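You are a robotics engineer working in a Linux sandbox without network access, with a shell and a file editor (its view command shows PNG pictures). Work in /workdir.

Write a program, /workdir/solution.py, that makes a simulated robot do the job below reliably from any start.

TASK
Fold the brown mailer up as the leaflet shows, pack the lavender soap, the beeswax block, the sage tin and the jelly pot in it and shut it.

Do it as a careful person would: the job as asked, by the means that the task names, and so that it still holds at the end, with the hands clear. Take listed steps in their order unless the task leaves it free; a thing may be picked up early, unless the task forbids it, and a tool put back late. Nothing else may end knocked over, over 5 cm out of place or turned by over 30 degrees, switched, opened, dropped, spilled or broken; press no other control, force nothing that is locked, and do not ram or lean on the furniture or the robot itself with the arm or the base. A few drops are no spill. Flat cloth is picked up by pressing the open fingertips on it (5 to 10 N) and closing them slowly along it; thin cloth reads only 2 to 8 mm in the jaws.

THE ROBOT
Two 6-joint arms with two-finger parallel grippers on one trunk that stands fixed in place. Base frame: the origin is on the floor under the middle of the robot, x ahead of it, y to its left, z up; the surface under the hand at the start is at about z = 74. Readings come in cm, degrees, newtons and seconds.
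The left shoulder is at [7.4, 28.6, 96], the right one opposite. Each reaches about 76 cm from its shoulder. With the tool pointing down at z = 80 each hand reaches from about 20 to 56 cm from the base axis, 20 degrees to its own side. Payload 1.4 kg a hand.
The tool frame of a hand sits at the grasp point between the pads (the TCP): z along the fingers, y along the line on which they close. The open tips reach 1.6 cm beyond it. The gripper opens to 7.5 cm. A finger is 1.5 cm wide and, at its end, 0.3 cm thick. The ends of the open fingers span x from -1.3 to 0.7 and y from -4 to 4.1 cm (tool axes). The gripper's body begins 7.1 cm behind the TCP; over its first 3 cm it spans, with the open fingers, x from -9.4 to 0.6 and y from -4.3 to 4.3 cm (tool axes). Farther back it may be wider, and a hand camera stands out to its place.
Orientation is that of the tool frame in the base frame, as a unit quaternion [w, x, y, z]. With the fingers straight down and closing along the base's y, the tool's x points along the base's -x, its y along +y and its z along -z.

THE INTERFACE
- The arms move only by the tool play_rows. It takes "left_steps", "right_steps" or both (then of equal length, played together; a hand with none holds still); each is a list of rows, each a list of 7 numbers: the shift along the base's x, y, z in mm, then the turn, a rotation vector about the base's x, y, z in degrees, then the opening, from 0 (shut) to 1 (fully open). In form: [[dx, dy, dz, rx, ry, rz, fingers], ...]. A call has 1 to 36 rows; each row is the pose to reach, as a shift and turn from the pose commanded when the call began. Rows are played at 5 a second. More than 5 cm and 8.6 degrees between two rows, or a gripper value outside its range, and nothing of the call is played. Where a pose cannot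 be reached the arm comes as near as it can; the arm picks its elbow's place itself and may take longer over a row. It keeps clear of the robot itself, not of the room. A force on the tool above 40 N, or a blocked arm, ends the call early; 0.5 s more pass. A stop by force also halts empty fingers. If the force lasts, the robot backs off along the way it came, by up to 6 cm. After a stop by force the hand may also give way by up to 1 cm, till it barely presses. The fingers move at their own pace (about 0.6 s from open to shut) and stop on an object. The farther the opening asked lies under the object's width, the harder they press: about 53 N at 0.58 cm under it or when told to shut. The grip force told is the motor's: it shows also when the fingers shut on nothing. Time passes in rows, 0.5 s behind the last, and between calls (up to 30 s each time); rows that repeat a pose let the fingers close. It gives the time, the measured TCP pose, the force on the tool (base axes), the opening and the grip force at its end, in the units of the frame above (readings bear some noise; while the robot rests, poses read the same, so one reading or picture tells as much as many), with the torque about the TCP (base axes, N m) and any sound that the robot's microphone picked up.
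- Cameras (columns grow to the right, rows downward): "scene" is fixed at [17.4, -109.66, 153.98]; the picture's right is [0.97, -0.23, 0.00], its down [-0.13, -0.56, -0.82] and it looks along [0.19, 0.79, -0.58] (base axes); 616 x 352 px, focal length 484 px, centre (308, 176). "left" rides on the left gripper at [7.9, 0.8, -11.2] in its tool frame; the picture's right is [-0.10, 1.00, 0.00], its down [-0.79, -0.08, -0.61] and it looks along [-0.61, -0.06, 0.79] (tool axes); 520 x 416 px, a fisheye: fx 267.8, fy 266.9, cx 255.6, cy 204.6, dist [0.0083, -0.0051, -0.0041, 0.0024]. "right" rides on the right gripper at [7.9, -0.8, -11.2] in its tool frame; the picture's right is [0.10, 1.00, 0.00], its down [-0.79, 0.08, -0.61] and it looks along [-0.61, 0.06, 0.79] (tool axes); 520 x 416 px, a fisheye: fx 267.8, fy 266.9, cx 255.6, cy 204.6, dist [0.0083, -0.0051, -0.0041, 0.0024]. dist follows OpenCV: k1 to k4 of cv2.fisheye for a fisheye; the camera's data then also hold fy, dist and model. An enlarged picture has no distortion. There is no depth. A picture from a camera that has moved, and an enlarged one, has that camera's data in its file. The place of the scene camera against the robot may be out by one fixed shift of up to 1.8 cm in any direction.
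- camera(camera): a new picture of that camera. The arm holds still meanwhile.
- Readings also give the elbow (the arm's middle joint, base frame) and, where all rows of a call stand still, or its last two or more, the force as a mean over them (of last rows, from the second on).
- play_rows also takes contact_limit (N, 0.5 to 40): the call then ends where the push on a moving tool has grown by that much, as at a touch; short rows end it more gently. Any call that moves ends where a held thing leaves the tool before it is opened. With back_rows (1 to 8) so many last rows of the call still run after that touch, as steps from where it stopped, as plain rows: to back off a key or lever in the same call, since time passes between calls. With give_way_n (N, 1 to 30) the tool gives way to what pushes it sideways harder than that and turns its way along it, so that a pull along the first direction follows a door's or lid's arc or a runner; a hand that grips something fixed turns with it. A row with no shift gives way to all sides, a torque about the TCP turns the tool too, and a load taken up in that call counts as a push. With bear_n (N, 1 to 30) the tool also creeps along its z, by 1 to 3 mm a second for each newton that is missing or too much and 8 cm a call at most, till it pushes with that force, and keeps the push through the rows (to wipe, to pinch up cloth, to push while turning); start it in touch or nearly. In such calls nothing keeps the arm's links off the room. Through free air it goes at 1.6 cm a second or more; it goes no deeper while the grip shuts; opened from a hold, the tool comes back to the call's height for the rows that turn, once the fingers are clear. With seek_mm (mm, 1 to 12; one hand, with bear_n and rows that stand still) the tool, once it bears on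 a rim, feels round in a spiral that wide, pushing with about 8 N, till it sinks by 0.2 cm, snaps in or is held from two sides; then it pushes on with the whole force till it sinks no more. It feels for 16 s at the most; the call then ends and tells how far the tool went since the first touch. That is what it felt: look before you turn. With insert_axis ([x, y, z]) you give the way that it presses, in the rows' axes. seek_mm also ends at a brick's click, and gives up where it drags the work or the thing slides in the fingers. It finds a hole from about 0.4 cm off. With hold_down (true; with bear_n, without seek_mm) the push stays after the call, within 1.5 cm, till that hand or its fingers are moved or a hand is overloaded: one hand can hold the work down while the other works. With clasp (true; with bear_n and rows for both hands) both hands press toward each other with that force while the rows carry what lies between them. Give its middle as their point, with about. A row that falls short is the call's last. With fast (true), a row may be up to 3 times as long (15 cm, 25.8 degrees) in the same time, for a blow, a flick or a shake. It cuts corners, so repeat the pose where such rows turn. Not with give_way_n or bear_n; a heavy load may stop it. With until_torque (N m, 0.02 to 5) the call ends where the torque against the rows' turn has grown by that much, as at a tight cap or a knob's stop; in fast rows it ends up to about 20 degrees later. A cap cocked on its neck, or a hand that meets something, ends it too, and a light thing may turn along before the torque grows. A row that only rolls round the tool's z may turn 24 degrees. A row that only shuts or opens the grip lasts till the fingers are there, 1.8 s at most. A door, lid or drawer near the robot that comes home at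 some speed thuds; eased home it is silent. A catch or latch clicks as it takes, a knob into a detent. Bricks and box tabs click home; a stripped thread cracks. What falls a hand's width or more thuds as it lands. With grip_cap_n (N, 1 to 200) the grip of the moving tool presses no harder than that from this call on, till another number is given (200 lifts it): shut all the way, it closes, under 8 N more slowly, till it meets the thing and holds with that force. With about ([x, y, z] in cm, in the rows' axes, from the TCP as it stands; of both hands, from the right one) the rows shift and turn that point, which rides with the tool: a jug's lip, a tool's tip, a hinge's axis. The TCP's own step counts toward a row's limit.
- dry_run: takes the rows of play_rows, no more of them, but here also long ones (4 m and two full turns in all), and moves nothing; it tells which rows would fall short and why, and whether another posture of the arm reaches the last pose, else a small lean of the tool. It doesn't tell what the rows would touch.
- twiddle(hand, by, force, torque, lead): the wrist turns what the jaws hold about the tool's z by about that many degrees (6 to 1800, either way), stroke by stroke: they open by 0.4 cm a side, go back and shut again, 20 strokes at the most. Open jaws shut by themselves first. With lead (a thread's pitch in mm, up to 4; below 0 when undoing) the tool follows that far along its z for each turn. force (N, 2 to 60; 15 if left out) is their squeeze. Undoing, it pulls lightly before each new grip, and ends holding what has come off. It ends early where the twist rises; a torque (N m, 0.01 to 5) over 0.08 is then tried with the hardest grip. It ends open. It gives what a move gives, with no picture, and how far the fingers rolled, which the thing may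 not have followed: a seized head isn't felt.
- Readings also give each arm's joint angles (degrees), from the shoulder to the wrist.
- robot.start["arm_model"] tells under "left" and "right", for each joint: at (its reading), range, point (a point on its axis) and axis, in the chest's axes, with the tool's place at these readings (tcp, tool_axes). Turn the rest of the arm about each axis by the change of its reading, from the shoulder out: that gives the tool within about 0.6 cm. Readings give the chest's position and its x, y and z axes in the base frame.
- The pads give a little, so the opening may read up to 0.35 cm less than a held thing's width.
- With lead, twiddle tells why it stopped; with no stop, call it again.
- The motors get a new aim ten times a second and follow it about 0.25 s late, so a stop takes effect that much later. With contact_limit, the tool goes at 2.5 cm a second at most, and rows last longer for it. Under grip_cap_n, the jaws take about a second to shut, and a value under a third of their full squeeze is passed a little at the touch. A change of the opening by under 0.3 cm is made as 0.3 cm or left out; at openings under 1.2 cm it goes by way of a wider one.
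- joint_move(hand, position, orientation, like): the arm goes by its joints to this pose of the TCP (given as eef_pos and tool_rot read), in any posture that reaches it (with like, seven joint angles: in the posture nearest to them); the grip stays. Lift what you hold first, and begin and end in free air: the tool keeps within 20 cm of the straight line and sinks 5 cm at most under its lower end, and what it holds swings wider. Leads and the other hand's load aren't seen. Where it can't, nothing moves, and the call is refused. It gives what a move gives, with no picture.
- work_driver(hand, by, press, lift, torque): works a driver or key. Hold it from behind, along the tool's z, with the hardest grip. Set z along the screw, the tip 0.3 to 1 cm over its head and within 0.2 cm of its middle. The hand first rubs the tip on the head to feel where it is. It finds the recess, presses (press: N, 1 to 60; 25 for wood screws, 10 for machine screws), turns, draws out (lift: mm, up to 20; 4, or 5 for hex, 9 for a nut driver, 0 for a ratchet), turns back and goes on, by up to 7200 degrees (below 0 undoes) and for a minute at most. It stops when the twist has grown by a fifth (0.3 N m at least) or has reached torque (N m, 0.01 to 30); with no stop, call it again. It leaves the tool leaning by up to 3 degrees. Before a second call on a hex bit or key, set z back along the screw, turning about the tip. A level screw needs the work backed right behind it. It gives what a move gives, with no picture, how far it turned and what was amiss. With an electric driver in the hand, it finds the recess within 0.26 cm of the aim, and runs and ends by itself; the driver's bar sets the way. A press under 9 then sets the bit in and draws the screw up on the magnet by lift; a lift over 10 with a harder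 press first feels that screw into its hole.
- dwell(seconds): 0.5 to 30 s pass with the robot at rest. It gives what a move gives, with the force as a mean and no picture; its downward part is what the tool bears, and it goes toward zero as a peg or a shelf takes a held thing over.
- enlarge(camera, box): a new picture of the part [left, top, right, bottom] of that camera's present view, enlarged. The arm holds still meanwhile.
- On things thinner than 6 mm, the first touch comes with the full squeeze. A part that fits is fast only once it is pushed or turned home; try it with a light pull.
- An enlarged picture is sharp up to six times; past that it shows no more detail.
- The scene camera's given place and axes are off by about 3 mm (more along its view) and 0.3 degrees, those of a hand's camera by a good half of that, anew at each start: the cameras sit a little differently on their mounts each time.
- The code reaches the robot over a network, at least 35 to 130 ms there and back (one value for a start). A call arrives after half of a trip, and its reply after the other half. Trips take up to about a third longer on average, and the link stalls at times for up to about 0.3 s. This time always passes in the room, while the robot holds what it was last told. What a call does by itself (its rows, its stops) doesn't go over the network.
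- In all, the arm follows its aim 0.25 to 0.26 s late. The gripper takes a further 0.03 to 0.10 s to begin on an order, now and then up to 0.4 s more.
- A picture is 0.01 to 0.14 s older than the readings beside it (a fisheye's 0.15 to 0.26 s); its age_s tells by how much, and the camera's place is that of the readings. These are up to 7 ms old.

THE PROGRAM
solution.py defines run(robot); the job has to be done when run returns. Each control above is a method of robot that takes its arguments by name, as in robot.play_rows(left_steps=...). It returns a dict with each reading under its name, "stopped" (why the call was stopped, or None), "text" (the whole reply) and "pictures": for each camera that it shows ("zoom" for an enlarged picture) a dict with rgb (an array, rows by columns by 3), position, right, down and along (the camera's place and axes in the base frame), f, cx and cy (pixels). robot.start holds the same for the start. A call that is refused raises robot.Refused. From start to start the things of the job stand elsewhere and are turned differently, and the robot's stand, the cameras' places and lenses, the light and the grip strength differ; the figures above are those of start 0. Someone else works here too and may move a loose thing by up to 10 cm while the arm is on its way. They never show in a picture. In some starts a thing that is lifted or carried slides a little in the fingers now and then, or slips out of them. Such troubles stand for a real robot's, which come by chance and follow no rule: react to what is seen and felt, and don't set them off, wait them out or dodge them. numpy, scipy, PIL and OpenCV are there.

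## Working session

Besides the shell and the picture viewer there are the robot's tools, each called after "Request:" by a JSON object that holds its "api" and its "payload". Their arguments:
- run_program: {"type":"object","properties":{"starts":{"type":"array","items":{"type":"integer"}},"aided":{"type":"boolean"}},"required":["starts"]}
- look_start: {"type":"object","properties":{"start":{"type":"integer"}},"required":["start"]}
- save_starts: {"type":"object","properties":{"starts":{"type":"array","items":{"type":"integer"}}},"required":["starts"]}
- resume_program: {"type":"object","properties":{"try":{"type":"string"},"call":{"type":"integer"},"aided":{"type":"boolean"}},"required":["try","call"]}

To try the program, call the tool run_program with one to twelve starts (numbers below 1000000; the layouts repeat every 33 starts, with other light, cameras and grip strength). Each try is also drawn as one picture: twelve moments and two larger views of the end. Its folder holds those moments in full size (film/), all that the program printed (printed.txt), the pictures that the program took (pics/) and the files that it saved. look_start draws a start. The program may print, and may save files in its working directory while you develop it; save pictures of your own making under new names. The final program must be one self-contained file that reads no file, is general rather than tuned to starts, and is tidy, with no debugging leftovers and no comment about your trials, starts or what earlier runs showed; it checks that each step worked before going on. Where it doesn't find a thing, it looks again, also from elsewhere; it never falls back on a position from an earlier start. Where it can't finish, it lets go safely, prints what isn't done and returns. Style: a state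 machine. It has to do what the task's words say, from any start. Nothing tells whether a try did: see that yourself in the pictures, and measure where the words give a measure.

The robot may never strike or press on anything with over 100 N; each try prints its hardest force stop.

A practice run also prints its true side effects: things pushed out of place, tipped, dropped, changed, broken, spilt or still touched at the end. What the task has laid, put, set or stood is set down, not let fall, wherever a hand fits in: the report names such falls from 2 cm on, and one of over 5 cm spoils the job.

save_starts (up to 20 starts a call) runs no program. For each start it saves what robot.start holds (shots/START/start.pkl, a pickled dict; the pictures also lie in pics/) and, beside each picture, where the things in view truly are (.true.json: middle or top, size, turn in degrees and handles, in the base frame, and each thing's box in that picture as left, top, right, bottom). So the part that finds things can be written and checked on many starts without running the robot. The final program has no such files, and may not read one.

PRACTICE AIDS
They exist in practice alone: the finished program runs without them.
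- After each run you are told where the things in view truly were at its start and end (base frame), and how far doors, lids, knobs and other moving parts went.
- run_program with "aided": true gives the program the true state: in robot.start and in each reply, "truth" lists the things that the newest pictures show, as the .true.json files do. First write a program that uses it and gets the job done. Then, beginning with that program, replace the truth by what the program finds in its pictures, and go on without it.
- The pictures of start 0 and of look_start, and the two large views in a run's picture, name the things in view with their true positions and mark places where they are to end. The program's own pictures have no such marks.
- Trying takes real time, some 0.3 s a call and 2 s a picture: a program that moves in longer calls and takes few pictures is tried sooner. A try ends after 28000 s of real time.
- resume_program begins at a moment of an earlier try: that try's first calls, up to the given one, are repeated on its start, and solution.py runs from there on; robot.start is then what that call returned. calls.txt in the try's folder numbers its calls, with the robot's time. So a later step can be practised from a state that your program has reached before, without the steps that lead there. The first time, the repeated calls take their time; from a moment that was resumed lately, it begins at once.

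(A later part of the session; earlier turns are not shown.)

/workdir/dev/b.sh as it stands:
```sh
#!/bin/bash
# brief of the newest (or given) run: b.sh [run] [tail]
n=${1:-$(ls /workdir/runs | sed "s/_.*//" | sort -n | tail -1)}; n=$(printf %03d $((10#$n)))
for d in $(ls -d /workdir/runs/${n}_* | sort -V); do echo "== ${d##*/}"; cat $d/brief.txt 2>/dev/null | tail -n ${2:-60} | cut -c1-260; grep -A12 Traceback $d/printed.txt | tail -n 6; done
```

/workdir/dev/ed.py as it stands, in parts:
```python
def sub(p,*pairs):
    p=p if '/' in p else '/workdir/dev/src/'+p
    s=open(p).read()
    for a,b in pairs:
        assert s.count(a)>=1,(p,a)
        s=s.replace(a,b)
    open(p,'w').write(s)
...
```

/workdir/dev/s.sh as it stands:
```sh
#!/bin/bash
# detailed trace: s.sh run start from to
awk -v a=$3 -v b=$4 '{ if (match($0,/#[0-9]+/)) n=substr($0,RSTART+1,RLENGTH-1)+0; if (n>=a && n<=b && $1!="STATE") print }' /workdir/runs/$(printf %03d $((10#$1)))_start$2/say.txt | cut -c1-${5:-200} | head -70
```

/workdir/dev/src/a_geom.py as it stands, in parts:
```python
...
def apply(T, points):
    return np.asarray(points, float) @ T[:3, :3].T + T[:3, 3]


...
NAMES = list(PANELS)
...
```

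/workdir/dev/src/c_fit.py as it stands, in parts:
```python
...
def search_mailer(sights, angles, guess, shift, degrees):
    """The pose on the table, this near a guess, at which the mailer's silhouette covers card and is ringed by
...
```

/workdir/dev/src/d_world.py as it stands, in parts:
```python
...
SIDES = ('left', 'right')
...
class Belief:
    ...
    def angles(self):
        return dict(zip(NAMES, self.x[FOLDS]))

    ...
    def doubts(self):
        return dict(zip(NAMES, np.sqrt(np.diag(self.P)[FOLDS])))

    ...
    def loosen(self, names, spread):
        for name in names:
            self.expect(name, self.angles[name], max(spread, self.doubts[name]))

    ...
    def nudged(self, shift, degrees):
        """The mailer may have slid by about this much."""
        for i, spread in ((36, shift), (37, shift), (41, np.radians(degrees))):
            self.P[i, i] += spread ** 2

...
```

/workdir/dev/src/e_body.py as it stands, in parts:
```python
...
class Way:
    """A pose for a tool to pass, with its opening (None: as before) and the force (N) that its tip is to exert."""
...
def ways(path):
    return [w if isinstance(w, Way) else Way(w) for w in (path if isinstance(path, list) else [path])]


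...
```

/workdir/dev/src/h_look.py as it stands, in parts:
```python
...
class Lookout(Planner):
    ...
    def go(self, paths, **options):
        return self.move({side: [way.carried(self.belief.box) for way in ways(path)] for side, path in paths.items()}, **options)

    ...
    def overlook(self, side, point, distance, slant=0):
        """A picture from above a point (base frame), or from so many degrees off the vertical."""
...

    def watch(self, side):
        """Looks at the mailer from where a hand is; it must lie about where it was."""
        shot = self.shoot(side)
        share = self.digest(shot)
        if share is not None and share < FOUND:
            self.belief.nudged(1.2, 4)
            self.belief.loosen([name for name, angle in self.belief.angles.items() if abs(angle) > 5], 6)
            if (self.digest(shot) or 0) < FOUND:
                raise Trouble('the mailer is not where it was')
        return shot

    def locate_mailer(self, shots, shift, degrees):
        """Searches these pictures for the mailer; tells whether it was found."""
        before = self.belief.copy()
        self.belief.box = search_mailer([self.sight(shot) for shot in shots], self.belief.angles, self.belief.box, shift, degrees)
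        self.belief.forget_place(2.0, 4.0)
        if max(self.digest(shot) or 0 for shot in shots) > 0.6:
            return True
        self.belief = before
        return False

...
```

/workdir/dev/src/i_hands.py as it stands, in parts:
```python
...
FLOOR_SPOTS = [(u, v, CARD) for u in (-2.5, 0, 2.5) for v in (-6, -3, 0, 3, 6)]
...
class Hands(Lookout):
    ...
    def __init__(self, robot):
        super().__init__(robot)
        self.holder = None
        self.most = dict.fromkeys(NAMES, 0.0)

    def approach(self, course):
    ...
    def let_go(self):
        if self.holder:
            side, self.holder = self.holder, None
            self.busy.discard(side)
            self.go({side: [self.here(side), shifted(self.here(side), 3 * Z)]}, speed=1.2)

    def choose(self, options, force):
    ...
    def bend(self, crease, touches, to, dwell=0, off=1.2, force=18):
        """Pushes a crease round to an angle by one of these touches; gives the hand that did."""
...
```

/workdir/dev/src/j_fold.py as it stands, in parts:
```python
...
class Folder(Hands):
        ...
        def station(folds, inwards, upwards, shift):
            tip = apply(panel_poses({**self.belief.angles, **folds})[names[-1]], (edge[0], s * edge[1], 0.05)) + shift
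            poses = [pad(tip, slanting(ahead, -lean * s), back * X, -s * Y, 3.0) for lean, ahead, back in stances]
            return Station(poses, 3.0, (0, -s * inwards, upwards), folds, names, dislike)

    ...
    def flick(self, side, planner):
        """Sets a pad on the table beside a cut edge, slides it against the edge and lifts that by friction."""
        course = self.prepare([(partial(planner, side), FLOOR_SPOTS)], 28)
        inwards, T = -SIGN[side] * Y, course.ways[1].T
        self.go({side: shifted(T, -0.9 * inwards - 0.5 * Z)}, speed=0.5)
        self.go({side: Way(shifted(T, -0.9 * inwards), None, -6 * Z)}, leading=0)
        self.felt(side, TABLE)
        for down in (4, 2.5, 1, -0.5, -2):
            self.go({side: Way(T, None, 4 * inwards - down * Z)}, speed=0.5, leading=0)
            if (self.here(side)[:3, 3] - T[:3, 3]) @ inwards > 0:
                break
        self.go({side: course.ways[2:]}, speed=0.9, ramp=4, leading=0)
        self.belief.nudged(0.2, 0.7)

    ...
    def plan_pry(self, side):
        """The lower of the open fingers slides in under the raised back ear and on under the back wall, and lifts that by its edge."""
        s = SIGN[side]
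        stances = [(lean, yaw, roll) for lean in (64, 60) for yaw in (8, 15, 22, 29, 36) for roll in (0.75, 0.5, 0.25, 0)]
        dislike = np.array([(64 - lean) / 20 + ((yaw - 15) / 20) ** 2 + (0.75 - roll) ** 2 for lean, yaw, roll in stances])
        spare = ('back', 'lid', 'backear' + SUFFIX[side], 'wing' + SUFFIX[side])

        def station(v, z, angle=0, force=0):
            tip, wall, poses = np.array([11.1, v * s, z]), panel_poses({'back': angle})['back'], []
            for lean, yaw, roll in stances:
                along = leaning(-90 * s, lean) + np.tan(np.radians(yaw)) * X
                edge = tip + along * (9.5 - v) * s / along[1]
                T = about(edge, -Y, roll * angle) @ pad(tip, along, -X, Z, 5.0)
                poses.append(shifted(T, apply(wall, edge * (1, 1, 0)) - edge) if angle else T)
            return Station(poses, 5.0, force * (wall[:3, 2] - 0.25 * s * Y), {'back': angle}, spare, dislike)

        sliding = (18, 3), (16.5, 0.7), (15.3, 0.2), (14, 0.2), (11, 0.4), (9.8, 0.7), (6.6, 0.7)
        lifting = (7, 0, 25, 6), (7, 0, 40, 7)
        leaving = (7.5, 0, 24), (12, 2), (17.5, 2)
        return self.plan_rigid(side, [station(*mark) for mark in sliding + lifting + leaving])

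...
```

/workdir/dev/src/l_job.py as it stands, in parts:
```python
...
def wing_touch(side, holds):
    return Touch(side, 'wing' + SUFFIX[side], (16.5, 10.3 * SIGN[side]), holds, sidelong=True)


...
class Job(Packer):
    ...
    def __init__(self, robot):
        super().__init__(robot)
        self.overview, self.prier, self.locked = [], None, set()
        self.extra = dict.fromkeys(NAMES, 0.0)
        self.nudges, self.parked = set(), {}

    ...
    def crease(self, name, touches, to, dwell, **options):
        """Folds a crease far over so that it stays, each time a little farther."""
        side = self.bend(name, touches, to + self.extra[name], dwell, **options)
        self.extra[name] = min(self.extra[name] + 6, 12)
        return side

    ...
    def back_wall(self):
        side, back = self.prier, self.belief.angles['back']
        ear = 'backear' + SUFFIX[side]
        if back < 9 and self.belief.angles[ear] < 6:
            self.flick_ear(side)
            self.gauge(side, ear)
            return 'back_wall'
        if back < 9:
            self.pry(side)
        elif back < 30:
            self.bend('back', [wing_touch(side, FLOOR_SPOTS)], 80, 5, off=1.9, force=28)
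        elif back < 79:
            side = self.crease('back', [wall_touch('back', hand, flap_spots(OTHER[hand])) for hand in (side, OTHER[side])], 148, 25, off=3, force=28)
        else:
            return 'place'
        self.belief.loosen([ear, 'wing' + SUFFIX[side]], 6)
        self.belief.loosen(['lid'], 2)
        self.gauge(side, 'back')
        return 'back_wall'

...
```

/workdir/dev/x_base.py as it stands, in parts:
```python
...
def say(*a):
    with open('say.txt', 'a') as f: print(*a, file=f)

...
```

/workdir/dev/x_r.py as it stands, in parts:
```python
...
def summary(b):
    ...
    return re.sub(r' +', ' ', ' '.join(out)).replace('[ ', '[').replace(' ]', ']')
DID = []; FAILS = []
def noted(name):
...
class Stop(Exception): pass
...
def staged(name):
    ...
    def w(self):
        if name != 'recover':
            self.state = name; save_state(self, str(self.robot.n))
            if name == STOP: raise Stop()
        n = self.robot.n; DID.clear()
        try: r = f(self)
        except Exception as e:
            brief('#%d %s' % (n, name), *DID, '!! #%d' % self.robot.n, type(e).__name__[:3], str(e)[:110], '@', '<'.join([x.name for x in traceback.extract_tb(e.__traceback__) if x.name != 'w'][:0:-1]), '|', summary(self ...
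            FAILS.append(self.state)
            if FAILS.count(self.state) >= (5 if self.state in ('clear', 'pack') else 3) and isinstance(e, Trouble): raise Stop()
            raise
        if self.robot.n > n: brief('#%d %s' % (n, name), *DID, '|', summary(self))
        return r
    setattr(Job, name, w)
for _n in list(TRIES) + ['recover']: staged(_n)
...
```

```bash
cd /workdir/dev; ./b.sh | cut -c1-200
```

```text
== 077_start0
#0 survey | BOX 39.7 -10.4 18
#14 clear | 
#34 clear | POT [34.9 -38.9 75.9]
#54 clear | TIN [44.8 33.2 75.2]
#76 back_wall flick_ear:l | beL 10
#96 back_wall pry:l | back 8
#127 back_wall pry:l | 
#159 back_wall pry:l | 
#192 back_wall pry:l | BOX 40.3 -10.4 15
#226 back_wall pry:l | 
#257 back_wall pry:l | 
#287 back_wall pry:l | BOX 40.8 -10.3 12
#317 back_wall pry:l | 
#351 back_wall pry:l | 
#383 back_wall pry:l | 
#415 back_wall pry:l | BOX 41.7 -10.2 9
#446 back_wall bend:back !! #463 Tro the mailer is not where it was @ watch<gauge | back 6(b48)
#463 recover !! #475 Tro not found: the mailer @  | back 8(b48)
#475 recover | back 8(b48)
#486 back_wall bend:back !! #488 Tro the mailer is not where it was @ watch<hold<prepare<bend<crease | back 8(b48)
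END #488 cpu 67 real 1325
== 077_start4
#0 survey | BOX 36.3 2.7 -29
#15 clear | TIN [41.6 32.8 75.2]
#37 clear !! #43 Tro the lavender soap is not where it was @ spot<take_up | 
#43 recover | 
#53 clear | SOAP [50.9 -38.5 75.2]
#88 back_wall flick_ear:r | beR 5
#105 back_wall flick_ear:r | beR 16
#118 back_wall pry:r | back 7
#153 back_wall pry:r | 
#185 back_wall pry:r | BOX 36.8 2.1 -26
#216 back_wall bend:back !! #233 Tro the mailer is not where it was @ watch<gauge | BOX 36.8 2.3 -23 back 7(b48) wR 15(b-1)
#233 recover !! #244 Tro not found: the mailer @  | back 8(b48) wR 15(b-1)
#244 recover !! #254 Tro not found: the mailer @  | back 8(b48) wR 15(b-1)
END #254 cpu 36 real 610
== 077_start6
#0 survey | BOX 40.1 -5.1 -3
#15 clear | TIN [45. 32.7 75.2]
#37 back_wall flick_ear:l | beL 4
#56 back_wall flick_ear:l | beL 24
#69 back_wall pry:l | back 7
#103 back_wall pry:l | 
#135 back_wall pry:l | 
#168 back_wall pry:l | 
#201 back_wall pry:l | 
#235 back_wall pry:l | BOX 39.3 -5.7 -4
#269 back_wall pry:l | 
#302 back_wall pry:l | 
#335 back_wall pry:l | 
#368 back_wall pry:l | 
#401 back_wall pry:l | BOX 38.8 -6.0 -7
#430 back_wall pry:l | 
END #471 cpu 62 real 1454
== 077_start12
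#0 survey | BOX 28.2 -0.6 26
#14 clear | SOAP [44.9 -33. 75.2]
#40 back_wall flick_ear:r | 
#61 back_wall flick_ear:r | 
#75 back_wall flick_ear:r | 
#90 back_wall flick_ear:r | beR 11
#104 back_wall pry:r | BOX 27.4 0.1 25 back 7
#137 back_wall pry:r | 
#171 back_wall pry:r | BOX 26.6 1.0 22
#204 back_wall bend:back !! #222 Tro the mailer is not where it was @ watch<gauge | back 6(b47)
#222 recover !! #233 Tro not found: the mailer @  | back 7(b47)
#233 recover !! #243 Tro not found: the mailer @  | back 7(b47)
END #243 cpu 37 real 615
== 077_start16
#0 survey | BOX 45.9 -11.4 32
#14 clear | SOAP [38.7 -36.2 75.2]
#37 clear | BLOCK [44.9 32.9 75.]
#64 clear | TIN [36.3 30.1 75.2]
#85 back_wall flick_ear:l | beL 13
#104 back_wall pry:l | BOX 46.1 -10.8 29 back 6
#134 back_wall pry:l | 
#165 back_wall pry:l | BOX 46.5 -10.3 26
#197 back_wall pry:l | 
#231 back_wall pry:l | BOX 47.1 -9.9 23
#264 back_wall pry:l | 
#296 back_wall pry:l | BOX 47.6 -9.4 19
#329 back_wall pry:l | 
#362 back_wall pry:l | BOX 48.2 -8.9 16
#395 back_wall pry:l | 
#428 back_wall bend:back !! #445 Tro the mailer is not where it was @ watch<gauge | BOX 48.3 -8.8 13 back 6(b47) wL 6(b0)
#445 recover !! #457 Tro not found: the mailer @  | back 7(b47) wL 6(b0)
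#457 recover !! #468 Tro not found: the mailer @  | back 7(b47) wL 6(b0)
END #468 cpu 59 real 1269
```

```bash
cd /workdir/dev; ./s.sh 77 6 84 103 150 | grep -v "plan "; echo; ./s.sh 77 16 119 134 150 | grep -v "plan \|look\|touch_"; echo; ./s.sh 77 12 50 61 170 | grep -v "plan_hold\|look\|touch_";  ./s.sh 77 12 93 102 170 | grep -v "plan \|look\|touch_"; echo;  ./s.sh 77 6 47 66 170 | grep -v "plan_hold\|look\|touch_"
```

```text
   #85 look l 0.96 [39.8 -4.6] -3.1 
#86 pry<back_wall l[11.3 6.6 2.8] lag[-0.3 -1.2 0.1] F[-3 5 2] w5.0 | BOX 40.1 -5.2 -3 t3 backearR 3 outerR 3 wingR 3
#87 pry<back_wall l[11.3 6.7 2.8] lag[-0.1 -0.1 -0.] F[1 1 -1] w5.0 | 
#88 let_go<hold<pry r[7.7 -11.7 2.7] lag[0.1 0. 0.3] F[0 0 -2] w0.0 | 
#89 TRAVEL right True frontearR 2
#90 touch_down<hold<pry r[2.7 -3.1 1.2] lag[-0.2 0.1 -0.2] F[0 1 1] w0.0 | 
#93 touch_down<hold<pry r[2.6 -3.1 0.7] lag[-0.1 0.1 -0.6] F[0 -1 4] w0.0 | back 3
#94 bear_down<hold<pry r[2.2 -3.5 -0.] lag[0.5 0.4 0.8] F[2 2 21] w0.0 | BOX 40.1 -5.2 -4 t0 backearL 27 back 15 outerR 1
#95 pry l[10.6 6.6 3.] lag[-0.2 -0.7 -0.1] F[6 3 -6] w5.0 | 
#96 pry l[9.7 6.6 3.5] lag[0.1 -0.6 0.5] F[7 3 -7] w5.0 | BOX 39.8 -5.3 -2 t0 back 21
#97 pry l[9.7 6.5 3.5] lag[0.1 -0.6 0.5] F[8 4 -7] w5.0 | 
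#98 pry l[9.7 6.5 3.5] lag[0.2 -0.6 0.4] F[5 5 -7] w5.0 | 
#100 pry l[10.8 16.4 3.6] lag[0.3 0. 0.7] F[-2 -1 1] w5.0 | backearL 24 back 7
   #101 look l 0.7 [39.6 -4.4] -2.2 back 7~1(7) backearL 23~8(24) wingL 1~1(0)
   #103 look l 0.76 [39.4 -4.5] -2.2 back 7~1(7) backearL 23~8(24)
#103 back_wall pry:l | 

#120 pry<back_wall l[11.8 6.4 2.9] lag[-0.8 -0.8 -0.1] F[-5 6 4] w5.0 | BOX 46.1 -10.8 29 t3 backearR 3 backearL 20 outerR 3 wingR 3
#121 pry<back_wall l[12. 6.4 2.9] lag[-0.1 -0. -0.1] F[0 2 2] w5.0 | 
#122 let_go<hold<pry r[7.8 -11.2 2.] lag[0.3 -0.1 1.] F[0 0 -1] w0.0 | 
#127 bear_down<hold<pry r[2.3 -3.2 0.] lag[0.1 0.2 0.7] F[1 0 23] w0.0 | BOX 46.1 -10.8 29 t0 backearL 26 back 14 outerR 1 backearR 1
#128 pry l[11.2 6.2 3.4] lag[-0.7 -0.3 -0.4] F[2 5 -5] w5.0 | backearL 23
#129 pry l[10.4 6.2 3.7] lag[-0.6 -0.2 0.4] F[6 5 -6] w5.0 | back 19
#131 pry l[10.6 16.7 3.7] lag[0.4 -0.3 0.6] F[2 0 -2] w5.0 | backearL 15 back 6
#134 back_wall pry:l | 

#51 flick<flick_ear r[9. -14.8 0.1] lag[-0.1 0.2 -0.3] F[-4 -2 2] w2.9 | 
#52 flick<flick_ear r[9. -14.9 0.] lag[-0.1 0.2 0.3] F[4 1 6] w2.9 | 
#53 flick<flick_ear r[9.2 -14.5 0.3] lag[-0.3 0.8 -0.] F[4 -3 6] w2.9 | 
#54 flick<flick_ear r[9.1 -14.5 0.3] lag[-0.2 0.8 -0.] F[2 -5 5] w2.9 | 
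#55 flick<flick_ear r[9.2 -14.5 0.3] lag[-0.3 0.8 -0.] F[2 -4 3] w2.9 | 
#56 flick<flick_ear r[9.1 -13.3 0.5] lag[-0.2 -0.4 -0.2] F[3 -2 0] w2.9 | 
#57 flick<flick_ear r[8. -10.9 3.3] lag[0.8 -1.1 1.1] F[0 0 -2] w2.9 | 
#58 flick_ear<back_wall r[8. -14.9 3.5] lag[0. -0. -0.1] F[-4 -1 0] w2.9 | 
#61 back_wall flick_ear:r | 
   plan plan_flick<plan_ear_fl r 0.0 0s (0 10 c180) (0 10 c180) [  8.9 -14.6   1.8]
#96 flick<flick_ear r[9.1 -14.8 0.2] lag[-0.2 0.2 -0.4] F[0 -2 6] w3.0 | 
#97 flick<flick_ear r[9.1 -14.9 0.2] lag[-0.2 0.3 0.1] F[1 0 5] w3.0 | 
#98 flick<flick_ear r[9.1 -14.6 0.3] lag[-0.2 0.8 -0.] F[4 -4 6] w3.0 | 
#99 flick<flick_ear r[9. -13.3 0.4] lag[-0.2 -0.4 -0.1] F[3 -2 4] w3.0 | 
#100 flick<flick_ear r[9. -12.4 3.6] lag[-0.1 0.4 0.8] F[3 -2 0] w3.0 | backearR 32
#101 flick_ear<back_wall r[8.9 -16.1 3.7] lag[0. -0.3 -0.2] F[-3 -2 1] w3.0 | backearR 11

#49 flick<flick_ear l[8.9 14.9 0.6] lag[0. -0.2 -0.8] F[-6 2 3] w3.0 | 
#50 flick<flick_ear l[8.9 15. 0.5] lag[-0. -0.3 -0.2] F[0 1 7] w3.0 | 
#51 flick<flick_ear l[8.8 13.5 0.4] lag[0.1 0.2 -0.1] F[-5 5 3] w3.0 | 
#52 flick<flick_ear l[9.2 10.6 5.] lag[-0.3 1.5 -0.5] F[-4 1 0] w3.0 | backearL 4
#53 flick_ear<back_wall l[9. 14.6 4.3] lag[0.2 -0. 0.7] F[6 -2 0] w3.0 | 
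#62 flick<flick_ear l[9.1 14.8 0.8] lag[-0.3 -0.2 -1.] F[2 0 9] w3.0 | 
#63 flick<flick_ear l[9.1 14.9 0.7] lag[-0.2 -0.3 -0.4] F[-1 0 7] w3.0 | 
#64 flick<flick_ear l[8.9 13.5 0.5] lag[-0. 0.2 -0.1] F[-5 5 4] w3.1 | 
#65 flick<flick_ear l[8.9 11.4 4.9] lag[-0.1 0.6 -0.4] F[-3 3 0] w3.0 | backearL 53
#66 flick_ear<back_wall l[8.5 15.5 4.2] lag[0.4 -0. 0.7] F[4 -2 -1] w3.0 | backearL 24
#56 back_wall flick_ear:l | beL 24
   plan plan_pry<choose<pry l 0.2 0s (31 -64 c-166) (31 -64 c-166) [11.1 16.9  5.2]
```

```bash
cd /workdir/dev; python3 - <<'EOF'
import glob,re
for f in sorted(glob.glob('/workdir/runs/07[467]_*/say.txt')):
    rows=[]
    for l in open(f):
        m=re.match(r'#\d+ flick<\S+ [lr]\[(.*?)\] lag\[(.*?)\] F\[(.*?)\]',l)
        if 'plan_flick' in l: att=re.search(r'\((.*?)\)',l)[1]
        if m: rows.append([[float(x) for x in g.split()] for g in m.groups()])
        if 'back_wall flick_ear' in l and rows:
            s=1 if rows[0][0][1]>0 else -1
            print(f[14:-8],att,'n',len(rows)-3,'dv %.1f dz %.1f'%(s*(rows[1][0][1]-rows[-2][0][1]),rows[-2][0][2]-rows[1][0][2]),'Fz',rows[1][2][2],rows[-2][2][2],'endlag %.1f %.1f'%(s*rows[-1][1][1],rows[-1][1][2]),l.split('|')[1].strip()); rows=[]
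EOF
sed -n '/^def observe/,$p' src/d_world.py; grep -n "FOUND" src/*.py | head -3
```

```text
074_start0 0 -10 c180 n 1 dv 1.3 dz 0.2 Fz 4.0 2.0 endlag -0.6 0.7 beL 14
074_start4 0 10 c180 n 1 dv 1.1 dz 0.1 Fz 5.0 2.0 endlag 1.2 0.4 
074_start4 0 10 c180 n 1 dv 1.2 dz 0.2 Fz 8.0 4.0 endlag 0.1 0.6 beR 21
076_start0 0 -10 c180 n 1 dv 1.1 dz 0.2 Fz 6.0 2.0 endlag -0.7 0.9 beL 12
076_start4 0 10 c180 n 1 dv 1.3 dz 0.1 Fz 4.0 2.0 endlag 1.3 0.3 beR 5
076_start4 0 10 c180 n 1 dv 1.2 dz 0.1 Fz 7.0 3.0 endlag -0.1 0.6 beR 19
076_start6 0 -10 c180 n 1 dv 1.7 dz -0.2 Fz 5.0 4.0 endlag -0.1 -0.1 beL 19
076_start8 0 10 c180 n 1 dv 0.8 dz -0.2 Fz 7.0 3.0 endlag -0.8 1.1 beR 11
077_start0 0 -10 c180 n 1 dv 1.3 dz 0.3 Fz 4.0 3.0 endlag -0.5 1.0 beL 10
077_start12 0 10 c180 n 4 dv 1.6 dz 0.5 Fz 6.0 0.0 endlag 1.1 1.1 
077_start12 0 10 c180 n 2 dv 1.6 dz 0.3 Fz 3.0 2.0 endlag 1.2 1.1 
077_start12 0 10 c180 n 3 dv 1.6 dz 0.5 Fz 4.0 1.0 endlag 1.3 1.1 
077_start12 0 10 c180 n 2 dv 1.6 dz 0.2 Fz 5.0 4.0 endlag -0.4 0.8 beR 11
077_start16 0 -10 c180 n 1 dv 1.2 dz 0.1 Fz 6.0 3.0 endlag -0.3 0.5 beL 13
077_start4 0 10 c180 n 1 dv 1.2 dz 0.1 Fz 5.0 2.0 endlag 1.2 0.2 beR 5
077_start4 0 10 c180 n 1 dv 1.2 dz 0.1 Fz 6.0 2.0 endlag -0.1 0.6 beR 16
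077_start6 0 -10 c180 n 1 dv 1.5 dz -0.1 Fz 7.0 3.0 endlag 1.5 -0.5 beL 4
077_start6 0 -10 c180 n 1 dv 1.4 dz -0.2 Fz 7.0 4.0 endlag 0.6 -0.4 beL 24
def observe(prior, shot):
    """The belief after one picture, and the share of the mailer's edges that it found (None where too few are in view)."""
    view = shot['view']
    doubtful = np.sqrt(np.diag(prior.P)[FOLDS]) > 2.6
    sure = ~(ANCESTORS & doubtful).any(axis=1)
    dx = np.zeros(len(prior.x))
    camera, J = prior.camera(shot['side'], shot['q'], shot['mount'])
    edges = visible_edges(view, camera, prior.angles)
    edges = subset(edges, edges['outline'] & sure[edges['panel']])
    if len(edges['panel']) >= 15:
        S = J @ prior.P @ J.T
        by_camera, _ = edge_slopes(view, camera, prior.angles, edges)
        if np.median(dots(by_camera @ S, by_camera)) > 4.0 ** 2:
            dx = prior.P @ J.T @ np.linalg.solve(S + np.diag([1e-4] * 3 + [1e-6] * 3), best_camera_shift(view, edges, S))
        dx = refine(prior, dx, shot, sure, (8, 5, 3))[0]
    now = prior.shifted(dx)
    camera, angles = now.camera(shot['side'], shot['q'], shot['mount'])[0], now.angles
    for k in np.flatnonzero(doubtful):
        name, mean, doubt = NAMES[k], prior.angles[NAMES[k]], prior.doubts[NAMES[k]]
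        offsets = np.arange(0, min(2.7 * doubt, 100), 1.5 if ANCESTORS[:, k].sum() > 3 else 3.0)
        offsets = [d for d in np.r_[offsets, -offsets[1:]] if -25 < mean + d < 185]
        angles[name] = mean + max(offsets, key=lambda d: agreement(view, camera, {**angles, name: mean + d}) - 0.7 * (d / doubt) ** 2)
        dx[FOLDS.start + k] = angles[name] - mean
    panels = np.ones(len(NAMES), bool)
    for reaches in ((4, 3), (3, 3)):
        dx, total, matched, seen = refine(prior, dx, shot, panels, reaches)
        if reaches[0] == 4:
            share = matched.sum() / seen.sum() if seen.sum() >= 25 else None
            for k in np.flatnonzero(doubtful):
                if matched @ ANCESTORS[:, k] < 4 + 0.3 * seen @ ANCESTORS[:, k]:
                    panels &= ~ANCESTORS[:, k]
                    dx[FOLDS.start + k] = 0
    if share is None or share < FOUND:
        return prior, share
    result = prior.shifted(dx)
    result.P = np.linalg.inv(total)
    return result, share
src/d_world.py:12:FOUND = 0.4
src/d_world.py:201:    if share is None or share < FOUND:
src/h_look.py:95:        if share is not None and share < FOUND:
```

```bash
cd /workdir/dev; python3 - <<'EOF'
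from ed import *
sub('./x_r.py',("""*DID, '|', summary(self))
        return r
""","""*DID, '|', summary(self)); DONE.append(tuple(DID))
        if DID and DONE[-3 - ('flick_ear' in DID[0] or 'raise_flap' in DID[0]):].count(tuple(DID)) >= 3 + ('flick_ear' in DID[0] or 'raise_flap' in DID[0]) + (name == 'back_wall' and 'bend' in DID[0]): raise Stop()
        if DID and DONE[-5:].count(tuple(DID)) == 5: raise Stop()
        return r
"""),("FAILS = []","FAILS = []; DONE = []"))
sub('j_fold.py',("for down in (4, 2.5, 1, -0.5, -2):","for down in (4, 2, 0, -2):"),
("""        self.go({side: course.ways[2:]}, speed=0.9""","""        if down < 4:
            self.go({side: [Way(T, None, 2 * inwards - 6 * Z), Way(T, None, 4 * inwards - 4 * Z)]}, speed=0.5, leading=0)
        self.go({side: course.ways[2:]}, speed=0.9"""),
("        def station(v, z, angle=0, force=0):\n","        def station(v, z, angle=0, force=0):\n"),
("apply(wall, edge * (1, 1, 0)) - edge) if angle else T)","apply(wall, edge * (1, 1, 0)) - edge + z * Z) if angle else T)"),
("lifting = (7, 0, 25, 6), (7, 0, 40, 7)","lifting = (7, 1.0, 25, 6), (7, 1.5 + self.extra['back'] / 12, 40, 7)"),
("leaving = (7.5, 0, 24)","leaving = (7.5, 0.3, 22)"),
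("""        self.busy.discard(side)
        self.belief.nudged(0.7, 3)""","""        self.busy.discard(side)
        self.insist('back')
        self.belief.nudged(0.7, 3)"""))
sub('i_hands.py',("""        self.most = dict.fromkeys(NAMES, 0.0)
""","""        self.most, self.extra = dict.fromkeys(NAMES, 0.0), dict.fromkeys(NAMES, 0.0)

    def insist(self, crease):
        \"\"\"Has the next attempt at a crease go some degrees farther.\"\"\"
        self.extra[crease] = min(self.extra[crease] + 6, 12)
"""))
sub('l_job.py',("        self.extra = dict.fromkeys(NAMES, 0.0)\n",""),("        self.extra[name] = min(self.extra[name] + 6, 12)\n","        self.insist(name)\n"),
("        if back < 9 and self","        if back < 12 and self"),("        if back < 9:","        if back < 12:"),
("""            self.bend('back', [wing_touch(side, FLOOR_SPOTS)], 80, 5, off=1.9, force=28)
""","""            self.bend('back', [wing_touch(side, FLOOR_SPOTS)], 80, 5, off=1.9, force=28)
            self.extra['back'] = 0.0
"""),
("""            self.belief.loosen([name for name, angle in self.belief.angles.items() if abs(angle) > 5], 6)
            shots = [self.overlook(side, self.belief.box[:3, 3], 36, 25) for side in SIDES if side != self.carrier]
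            if not self.locate_mailer(shots, 10, 30) and not self.locate_mailer(shots, 20, 180):
""","""            self.doubt()
            shots = [self.overlook(side, self.belief.box[:3, 3], 36, 25) for side in SIDES if side != self.carrier]
            if not any(self.locate_mailer(shots, *reach) for reach in ((0, 0), (10, 30), (20, 180))):
"""))
sub('h_look.py',("""            self.belief.nudged(1.2, 4)
            self.belief.loosen([name for name, angle in self.belief.angles.items() if abs(angle) > 5], 6)
""","""            self.doubt()
"""),("    def watch(self",'''    def doubt(self):
        """Allows that the mailer has slid a little, and that the folds last worked on did not come out as expected."""
        self.belief.nudged(1.2, 4)
        self.belief.loosen([name for name, doubt in self.belief.doubts.items() if doubt > 6.5], 35)
        self.belief.loosen([name for name, angle in self.belief.angles.items() if abs(angle) > 5], 6)

    def watch(self'''),
("""        self.belief.box = search_mailer(""","""        if shift:
            self.belief.box = search_mailer("""))
EOF
grep -n "def loosen" -A5 src/d_world.py; grep -n "def nudged" -B1 -A12 src/d_world.py
python3 build.py x_t.py x_r.py STOP=side_walls
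```

```text
114:    def loosen(self, names, spread):
115-        for name in names:
116-            self.expect(name, self.angles[name], max(spread, self.doubts[name]))
117-
118-    def forget_place(self, shift, degrees):
119-        for i, spread in ((36, shift), (37, shift), (41, np.radians(degrees))):
121-
122:    def nudged(self, shift, degrees):
123-        """The mailer may have slid by about this much."""
124-        for i, spread in ((36, shift), (37, shift), (41, np.radians(degrees))):
125-            self.P[i, i] += spread ** 2
126-
127-    def joints_moved(self, side, travel):
128-        """The play in a joint is taken up anew as it moves."""
129-        k = 18 * SIDES.index(side) + 12
130-        keep = np.ones(len(self.x))
131-        keep[k:k + 6] = np.exp(-np.abs(travel) / 6.0)
132-        self.x *= keep
133-        self.P = self.P * np.outer(keep, keep)
134-        self.P[range(k, k + 6), range(k, k + 6)] += (1 - keep[k:k + 6] ** 2) * PLAY_SPREAD ** 2
```

Request:
{"api": "run_program", "payload": {"starts": [6,9,12,17], "aided": true}}

```text
start 6: the program ran to its end; ended at 348 s after 187 calls; force stops 0; side effects: gift box right side is still touched; picture: runs/078_start6/film.png
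truly, at the start (base frame, cm): brown mailer middle [40.1, -5.1, 74.1], turned -93.0 degrees; lavender soap middle [30.8, -41.1, 75.2], turned -154.0 degrees; brown mailer inside top [40.5, -5.2, 74.3], turned -93.0 degrees; beeswax block middle [64.7, 16.0, 75.0], turned -134.0 degrees; sage tin middle [55.6, 14.9, 75.2], turned -179.0 degrees; jelly pot middle [58.1, -30.2, 75.9], turned 57.0 degrees; brown mailer right wall top middle [39.2, -21.6, 74.1], turned to 0.0 degrees (shut 90.0, open 0.0); brown mailer right front ear middle [30.2, -16.9, 74.1], turned to -0.0 degrees (shut 90.0, open 0.0); brown mailer right outer wall middle [39.3, -18.1, 74.1], turned to 0.0 degrees (shut 90.0, open 0.0); brown mailer right inner wall middle [39.0, -25.0, 74.1], turned to 0.0 degrees (shut 90.0, open 0.0); brown mailer right back ear middle [48.5, -17.9, 74.1], turned to 0.0 degrees (shut 90.0, open 0.0); brown mailer front wall middle [30.8, -4.6, 74.1], turned to 0.0 degrees (shut 90.0, open 0.0); brown mailer back wall middle [49.4, -5.6, 74.1], turned to -0.0 degrees (shut 90.0, open 0.0); brown mailer right lid wing middle [58.0, -17.2, 74.1], turned to 0.0 degrees (shut 90.0, open 0.0); brown mailer left front ear middle [31.6, 7.6, 74.1], turned to -0.0 degrees (shut 90.0, open 0.0); brown mailer lid middle [58.5, -6.1, 74.1], turned to -0.0 degrees (shut 90.0, open 0.0)
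truly, at the end (base frame, cm): brown mailer middle [39.6, -5.7, 74.1], turned -94.0 degrees; lavender soap middle [30.8, -41.1, 75.2], turned -154.0 degrees; brown mailer inside top [40.0, -5.7, 74.3], turned -94.0 degrees; beeswax block middle [64.7, 16.0, 75.0], turned -134.0 degrees; sage tin middle [44.8, 32.7, 75.2], turned 154.0 degrees; jelly pot middle [58.1, -30.2, 75.9], turned 57.0 degrees; brown mailer right outer wall middle [38.6, -18.7, 74.1], turned to -0.0 degrees (shut 90.0, open 0.0); brown mailer right wall top middle [38.3, -22.1, 74.1], turned to 0.2 degrees (shut 90.0, open 0.0); brown mailer right inner wall middle [38.1, -25.6, 74.2], turned to 0.1 degrees (shut 90.0, open 0.0); brown mailer left lid wing middle [56.4, 4.1, 81.6], turned to 1.4 degrees (shut 90.0, open 0.0); brown mailer right back ear middle [47.2, -18.5, 76.0], turned to 1.3 degrees (shut 90.0, open 0.0); brown mailer right front ear middle [29.5, -17.2, 74.2], turned to 1.3 degrees (shut 90.0, open 0.0); brown mailer left back ear middle [48.3, 5.6, 76.9], turned to 25.8 degrees (shut 90.0, open 0.0); brown mailer back wall middle [48.2, -6.3, 76.0], turned to 36.8 degrees (shut 90.0, open 0.0); brown mailer left inner wall middle [41.1, 14.2, 74.2], turned to -0.0 degrees (shut 90.0, open 0.0); brown mailer left wall top middle [40.8, 10.7, 74.2], turned to -0.0 degrees (shut 90.0, open 0.0)
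truly, parts that move: brown mailer right wall top turns from 90 (shut) to 0 (open) degrees: 0 at the start, 0 to 0.2 on the way, 0.2 at the end; brown mailer right front ear turns from 90 (shut) to 0 (open) degrees: -0 at the start, -0 to 2.7 on the way, 1.3 at the end; brown mailer right outer wall turns from 90 (shut) to 0 (open) degrees: 0 at the start, 0 to 3.3 on the way, -0 at the end; brown mailer right inner wall turns from 90 (shut) to 0 (open) degrees: 0 at the start, 0 to 0.1 on the way, 0.1 at the end; brown mailer right back ear turns from 90 (shut) to 0 (open) degrees: 0 at the start, 0 to 3.3 on the way, 1.3 at the end; brown mailer front wall turns from 90 (shut) to 0 (open) degrees: 0 at the start, 0 to 0 on the way, 0 at the end; brown mailer back wall turns from 90 (shut) to 0 (open) degrees: -0 at the start, -0.1 to 79.9 on the way, 36.8 at the end; brown mailer right lid wing turns from 90 (shut) to 0 (open) degrees: 0 at the start, 0 to 2.8 on the way, 1.3 at the end
back_wall: the left hand cannot reach [56.6  3.9 78.4]
back_wall: the left hand cannot reach [56.7  3.7 78.4]

start 9: the program ran to its end; ended at 507 s after 235 calls; force stops 0; side effects: gift box left side is still touched; picture: runs/078_start9/film.png
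truly, at the start (base frame, cm): brown mailer middle [38.7, 7.8, 74.1], turned -84.0 degrees; lavender soap middle [48.4, -24.3, 75.2], turned 118.0 degrees; brown mailer inside top [39.1, 7.9, 74.3], turned -84.0 degrees; beeswax block middle [63.6, 29.1, 75.0], turned 8.0 degrees; sage tin middle [36.7, 48.5, 75.2], turned 31.0 degrees; jelly pot middle [55.3, -7.4, 75.9], turned -92.0 degrees; brown mailer left front ear middle [28.3, 19.0, 74.1], turned to -0.0 degrees (shut 90.0, open 0.0); brown mailer left inner wall middle [36.6, 27.6, 74.1], turned to 0.0 degrees (shut 90.0, open 0.0); brown mailer left wall top middle [37.0, 24.2, 74.1], turned to 0.0 degrees (shut 90.0, open 0.0); brown mailer left outer wall middle [37.3, 20.8, 74.1], turned to 0.0 degrees (shut 90.0, open 0.0); brown mailer left back ear middle [46.5, 21.0, 74.1], turned to 0.0 degrees (shut 90.0, open 0.0); brown mailer front wall middle [29.5, 6.8, 74.1], turned to 0.0 degrees (shut 90.0, open 0.0); brown mailer back wall middle [48.0, 8.8, 74.1], turned to -0.0 degrees (shut 90.0, open 0.0); brown mailer left lid wing middle [56.0, 20.8, 74.1], turned to 0.0 degrees (shut 90.0, open 0.0); brown mailer right front ear middle [30.9, -5.3, 74.1], turned to -0.0 degrees (shut 90.0, open 0.0); brown mailer lid middle [57.1, 9.8, 74.1], turned to -0.0 degrees (shut 90.0, open 0.0)
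truly, at the end (base frame, cm): brown mailer middle [37.4, 8.0, 74.1], turned -87.0 degrees; lavender soap middle [51.4, -30.8, 75.2], turned 117.0 degrees; brown mailer inside top [37.8, 8.0, 74.3], turned -87.0 degrees; beeswax block middle [63.6, 29.1, 75.0], turned 8.0 degrees; sage tin middle [36.7, 48.5, 75.2], turned 31.0 degrees; jelly pot middle [42.0, -33.1, 75.9], turned -68.0 degrees; brown mailer left outer wall middle [36.8, 21.0, 74.1], turned to -0.0 degrees (shut 90.0, open 0.0); brown mailer left wall top middle [36.6, 24.5, 74.2], turned to 1.2 degrees (shut 90.0, open 0.0); brown mailer left inner wall middle [36.5, 27.9, 74.2], turned to 0.1 degrees (shut 90.0, open 0.0); brown mailer left back ear middle [43.9, 20.5, 77.0], turned to -0.6 degrees (shut 90.0, open 0.0); brown mailer right lid wing middle [47.6, -2.6, 86.0], turned to 3.1 degrees (shut 90.0, open 0.0); brown mailer left front ear middle [27.7, 19.8, 74.2], turned to 1.2 degrees (shut 90.0, open 0.0); brown mailer right back ear middle [44.7, -3.9, 77.1], turned to 5.4 degrees (shut 90.0, open 0.0); brown mailer left lid wing middle [46.6, 19.5, 86.0], turned to 1.2 degrees (shut 90.0, open 0.0); brown mailer right inner wall middle [38.3, -11.9, 74.2], turned to 0.4 degrees (shut 90.0, open 0.0); brown mailer right wall top middle [38.1, -8.5, 74.2], turned to 0.1 degrees (shut 90.0, open 0.0)
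truly, parts that move: brown mailer left front ear turns from 90 (shut) to 0 (open) degrees: -0 at the start, -0 to 1.4 on the way, 1.2 at the end; brown mailer left inner wall turns from 90 (shut) to 0 (open) degrees: 0 at the start, 0 to 0.1 on the way, 0.1 at the end; brown mailer left wall top turns from 90 (shut) to 0 (open) degrees: 0 at the start, 0 to 1.3 on the way, 1.2 at the end; brown mailer left outer wall turns from 90 (shut) to 0 (open) degrees: 0 at the start, 0 to 3.4 on the way, -0 at the end; brown mailer left back ear turns from 90 (shut) to 0 (open) degrees: 0 at the start, -1.4 to 3.3 on the way, -0.6 at the end; brown mailer front wall turns from 90 (shut) to 0 (open) degrees: 0 at the start, 0 to 0 on the way, 0 at the end; brown mailer back wall turns from 90 (shut) to 0 (open) degrees: -0 at the start, -0 to 78.4 on the way, 72.7 at the end; brown mailer left lid wing turns from 90 (shut) to 0 (open) degrees: 0 at the start, 0 to 2.9 on the way, 1.2 at the end
clear: the lavender soap is not where it was
back_wall: the right hand cannot reach [51.3 -0.8 83.3]
back_wall: the right hand cannot reach [50.8 -0.9 83.2]

start 12: the program ran to its end; ended at 254 s after 140 calls; force stops 0; side effects: none; picture: runs/078_start12/film.png
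truly, at the start (base frame, cm): brown mailer middle [28.2, -0.6, 74.1], turned -64.0 degrees; lavender soap middle [50.8, -15.1, 75.2], turned 63.0 degrees; brown mailer inside top [28.6, -0.4, 74.3], turned -64.0 degrees; beeswax block middle [47.5, 32.8, 75.0], turned 177.0 degrees; sage tin middle [26.4, 39.2, 75.2], turned -132.0 degrees; jelly pot middle [20.7, -23.6, 75.9], turned -99.0 degrees; brown mailer left back ear middle [31.0, 14.5, 74.1], turned to 0.0 degrees (shut 90.0, open 0.0); brown mailer left lid wing middle [39.9, 17.5, 74.1], turned to 0.0 degrees (shut 90.0, open 0.0); brown mailer left wall top middle [20.9, 14.2, 74.1], turned to 0.0 degrees (shut 90.0, open 0.0); brown mailer left inner wall middle [19.3, 17.3, 74.1], turned to 0.0 degrees (shut 90.0, open 0.0); brown mailer left outer wall middle [22.4, 11.1, 74.1], turned to 0.0 degrees (shut 90.0, open 0.0); brown mailer right front ear middle [25.4, -15.6, 74.1], turned to -0.0 degrees (shut 90.0, open 0.0); brown mailer front wall middle [19.9, -4.7, 74.1], turned to 0.0 degrees (shut 90.0, open 0.0); brown mailer right outer wall middle [34.0, -12.2, 74.1], turned to 0.0 degrees (shut 90.0, open 0.0); brown mailer lid middle [44.7, 7.6, 74.1], turned to -0.0 degrees (shut 90.0, open 0.0); brown mailer back wall middle [36.5, 3.6, 74.1], turned to -0.0 degrees (shut 90.0, open 0.0)
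truly, at the end (base frame, cm): brown mailer middle [27.7, 0.1, 74.2], turned -63.0 degrees; lavender soap middle [45.7, -32.7, 75.2], turned -5.0 degrees; brown mailer inside top [28.1, 0.3, 74.3], turned -63.0 degrees; beeswax block middle [47.5, 32.8, 75.0], turned 177.0 degrees; sage tin middle [26.4, 39.2, 75.2], turned -132.0 degrees; jelly pot middle [20.7, -23.6, 75.9], turned -99.0 degrees; brown mailer left lid wing middle [36.4, 16.9, 82.5], turned to 1.3 degrees (shut 90.0, open 0.0); brown mailer lid middle [41.4, 7.0, 82.4], turned to 0.7 degrees (shut 90.0, open 0.0); brown mailer tuck flap middle [47.2, 9.9, 88.3], turned to -0.0 degrees (shut 90.0, open 0.0); brown mailer left back ear middle [29.7, 14.8, 76.2], turned to 1.3 degrees (shut 90.0, open 0.0); brown mailer back wall middle [35.3, 4.0, 76.3], turned to 41.8 degrees (shut 90.0, open 0.0); brown mailer left outer wall middle [21.9, 11.8, 74.2], turned to 0.5 degrees (shut 90.0, open 0.0); brown mailer right front ear middle [25.0, -14.9, 74.2], turned to 0.0 degrees (shut 90.0, open 0.0); brown mailer front wall middle [19.5, -4.0, 74.2], turned to 0.0 degrees (shut 90.0, open 0.0); brown mailer left wall top middle [20.3, 14.9, 74.2], turned to 0.2 degrees (shut 90.0, open 0.0); brown mailer right outer wall middle [33.6, -11.5, 74.2], turned to 0.0 degrees (shut 90.0, open 0.0)
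truly, parts that move: brown mailer left back ear turns from 90 (shut) to 0 (open) degrees: 0 at the start, 0 to 3.3 on the way, 1.3 at the end; brown mailer left lid wing turns from 90 (shut) to 0 (open) degrees: 0 at the start, 0 to 2.9 on the way, 1.3 at the end; brown mailer left wall top turns from 90 (shut) to 0 (open) degrees: 0 at the start, 0 to 0.2 on the way, 0.2 at the end; brown mailer left inner wall turns from 90 (shut) to 0 (open) degrees: 0 at the start, 0 to 0.1 on the way, 0.1 at the end; brown mailer left outer wall turns from 90 (shut) to 0 (open) degrees: 0 at the start, 0 to 3.3 on the way, 0.5 at the end; brown mailer right front ear turns from 90 (shut) to 0 (open) degrees: -0 at the start, -0 to -0 on the way, 0 at the end; brown mailer front wall turns from 90 (shut) to 0 (open) degrees: 0 at the start, 0 to 0 on the way, 0 at the end; brown mailer right outer wall turns from 90 (shut) to 0 (open) degrees: 0 at the start, -0.2 to 0 on the way, 0 at the end
back_wall: the left hand finds no place to hold the mailer
back_wall: the left hand finds no place to hold the mailer

start 17: the program ran to its end; ended at 416 s after 202 calls; force stops 0; side effects: none; picture: runs/078_start17/film.png
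truly, at the start (base frame, cm): brown mailer middle [43.4, -4.5, 74.1], turned -92.0 degrees; lavender soap middle [63.2, -26.3, 75.2], turned 121.0 degrees; brown mailer inside top [43.8, -4.5, 74.3], turned -92.0 degrees; beeswax block middle [51.2, 26.7, 75.0], turned 124.0 degrees; sage tin middle [33.2, 26.6, 75.2], turned -26.0 degrees; jelly pot middle [35.7, -35.0, 75.9], turned 10.0 degrees; brown mailer right front ear middle [33.8, -16.4, 74.1], turned to -0.0 degrees (shut 90.0, open 0.0); brown mailer right outer wall middle [42.9, -17.5, 74.1], turned to 0.0 degrees (shut 90.0, open 0.0); brown mailer right wall top middle [42.8, -21.0, 74.1], turned to 0.0 degrees (shut 90.0, open 0.0); brown mailer right inner wall middle [42.7, -24.4, 74.1], turned to 0.0 degrees (shut 90.0, open 0.0); brown mailer left front ear middle [34.7, 8.0, 74.1], turned to -0.0 degrees (shut 90.0, open 0.0); brown mailer front wall middle [34.1, -4.2, 74.1], turned to 0.0 degrees (shut 90.0, open 0.0); brown mailer left wall top middle [44.0, 12.0, 74.1], turned to 0.0 degrees (shut 90.0, open 0.0); brown mailer left outer wall middle [43.9, 8.5, 74.1], turned to 0.0 degrees (shut 90.0, open 0.0); brown mailer right back ear middle [52.1, -17.1, 74.1], turned to 0.0 degrees (shut 90.0, open 0.0); brown mailer left inner wall middle [44.1, 15.4, 74.1], turned to 0.0 degrees (shut 90.0, open 0.0)
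truly, at the end (base frame, cm): brown mailer middle [43.7, -0.3, 74.1], turned -93.0 degrees; brown mailer inside top [44.1, -0.3, 74.3], turned -93.0 degrees; beeswax block middle [43.5, 32.7, 75.0], turned -173.0 degrees; sage tin middle [33.2, 26.6, 75.2], turned -26.0 degrees; jelly pot middle [35.7, -35.0, 75.9], turned 10.0 degrees; brown mailer right lid wing middle [50.8, -11.7, 86.4], turned to -1.0 degrees (shut 90.0, open 0.0); brown mailer right back ear middle [49.6, -12.9, 77.1], turned to -1.0 degrees (shut 90.0, open 0.0); brown mailer right outer wall middle [43.0, -13.3, 74.2], turned to 0.1 degrees (shut 90.0, open 0.0); brown mailer right wall top middle [42.8, -16.8, 74.2], turned to 0.9 degrees (shut 90.0, open 0.0); brown mailer lid middle [51.3, -0.7, 86.4], turned to 0.1 degrees (shut 90.0, open 0.0); brown mailer back wall middle [50.2, -0.7, 77.3], turned to 82.9 degrees (shut 90.0, open 0.0); brown mailer right inner wall middle [42.6, -20.2, 74.2], turned to 0.1 degrees (shut 90.0, open 0.0); brown mailer right front ear middle [33.9, -12.0, 74.2], turned to 1.2 degrees (shut 90.0, open 0.0); brown mailer tuck flap middle [52.4, -0.8, 95.1], turned to -0.0 degrees (shut 90.0, open 0.0); brown mailer front wall middle [34.4, 0.2, 74.2], turned to 0.0 degrees (shut 90.0, open 0.0); brown mailer left lid wing middle [52.0, 10.3, 86.4], turned to -1.0 degrees (shut 90.0, open 0.0)
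truly, parts that move: brown mailer right front ear turns from 90 (shut) to 0 (open) degrees: -0 at the start, -0 to 2.7 on the way, 1.2 at the end; brown mailer right outer wall turns from 90 (shut) to 0 (open) degrees: 0 at the start, 0 to 3.1 on the way, 0.1 at the end; brown mailer right wall top turns from 90 (shut) to 0 (open) degrees: 0 at the start, 0 to 1.5 on the way, 0.9 at the end; brown mailer right inner wall turns from 90 (shut) to 0 (open) degrees: 0 at the start, 0 to 0.1 on the way, 0.1 at the end; brown mailer left front ear turns from 90 (shut) to 0 (open) degrees: -0 at the start, -0 to 0.2 on the way, 0.2 at the end; brown mailer front wall turns from 90 (shut) to 0 (open) degrees: 0 at the start, 0 to 0 on the way, 0 at the end; brown mailer left wall top turns from 90 (shut) to 0 (open) degrees: 0 at the start, 0 to 5.2 on the way, 0.3 at the end; brown mailer left outer wall turns from 90 (shut) to 0 (open) degrees: 0 at the start, -11.2 to 0.2 on the way, 0.2 at the end
back_wall: the mailer is not where it was
```

```bash
cd /workdir/dev; ./b.sh | cut -c1-200
```

```text
== 078_start6
#0 survey | BOX 40.1 -5.1 -3
#15 clear | TIN [44.8 32.7 75.2]
#37 back_wall flick_ear:l | 
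#57 back_wall flick_ear:l | beL 26
#70 back_wall pry:l | back 19
#110 back_wall bend:back | back 38
#131 back_wall bend:back !! #144 Tro the left hand cannot reach [56.6  3.9 78.4] @ move<go<bend<crease | 
#144 recover | 
#155 back_wall bend:back !! #165 Tro the left hand cannot reach [56.7  3.7 78.4] @ move<go<bend<crease | 
#165 recover | 
#176 back_wall bend:back !! #187 Tro the left hand cannot reach [56.5  3.5 78.4] @ move<go<bend<crease | 
END #187 cpu 29 real 476
== 078_start9
#0 survey | BOX 38.7 7.8 6
#16 clear !! #21 Tro the lavender soap is not where it was @ spot<take_up | 
#21 recover | 
#32 clear | POT [42. -33.1 75.9] SOAP [51.4 -30.8 75.2]
#69 back_wall flick_ear:r | beR 9
#88 back_wall pry:r | back 21
#122 back_wall bend:back | back 15
#143 back_wall bend:back | 
#154 back_wall bend:back | back 38
#167 back_wall bend:back | BOX 37.5 8.0 2 back 73 beR 5(b12)
#189 back_wall bend:back !! #192 Tro the right hand cannot reach [51.3 -0.8 83.3] @ move<go<bend<crease | beR 5(b12)
#192 recover | 
#204 back_wall bend:back !! #213 Tro the right hand cannot reach [50.8 -0.9 83.2] @ move<go<bend<crease | 
#213 recover | 
#225 back_wall bend:back !! #235 Tro the right hand cannot reach [50.9 -0.8 83.2] @ move<go<bend<crease | 
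END #235 cpu 34 real 628
== 078_start12
#0 survey | BOX 28.2 -0.6 26
#14 clear | SOAP [45.7 -32.7 75.2]
#39 back_wall flick_ear:r | beR 12
#59 back_wall pry:r | back 22
#98 back_wall bend:back | back 42
#119 back_wall bend:back !! #119 Tro the left hand finds no place to hold the mailer @ hold<prepare<bend<crease | 
#119 recover | 
#130 back_wall bend:back !! #130 Tro the left hand finds no place to hold the mailer @ hold<prepare<bend<crease | 
#130 recover | 
#140 back_wall bend:back !! #140 Tro the left hand finds no place to hold the mailer @ hold<prepare<bend<crease | 
END #140 cpu 25 real 330
== 078_start17
#0 survey | BOX 43.4 -4.5 -2
#14 clear | BLOCK [43.5 32.7 75.]
#36 back_wall flick_ear:l | beL 5
#54 back_wall flick_ear:l | beL 26
#69 back_wall pry:l | back 20
#103 back_wall bend:back | back 38
#125 back_wall bend:back !! #145 Tro the mailer is not where it was @ watch<gauge | BOX 42.3 -4.8 1 boxerr[1.1 0.5 -4.4] back 84(b88) beL -3(b26)
#145 recover | beL -3(b26)
#157 place haul | BOX 46.1 -0.7 -12 beL -3(b26)
#174 place haul | BOX 43.4 -0.1 -5 beL -3(b30)
#191 place haul | beL -3(b30)
END #202 cpu 34 real 568
```

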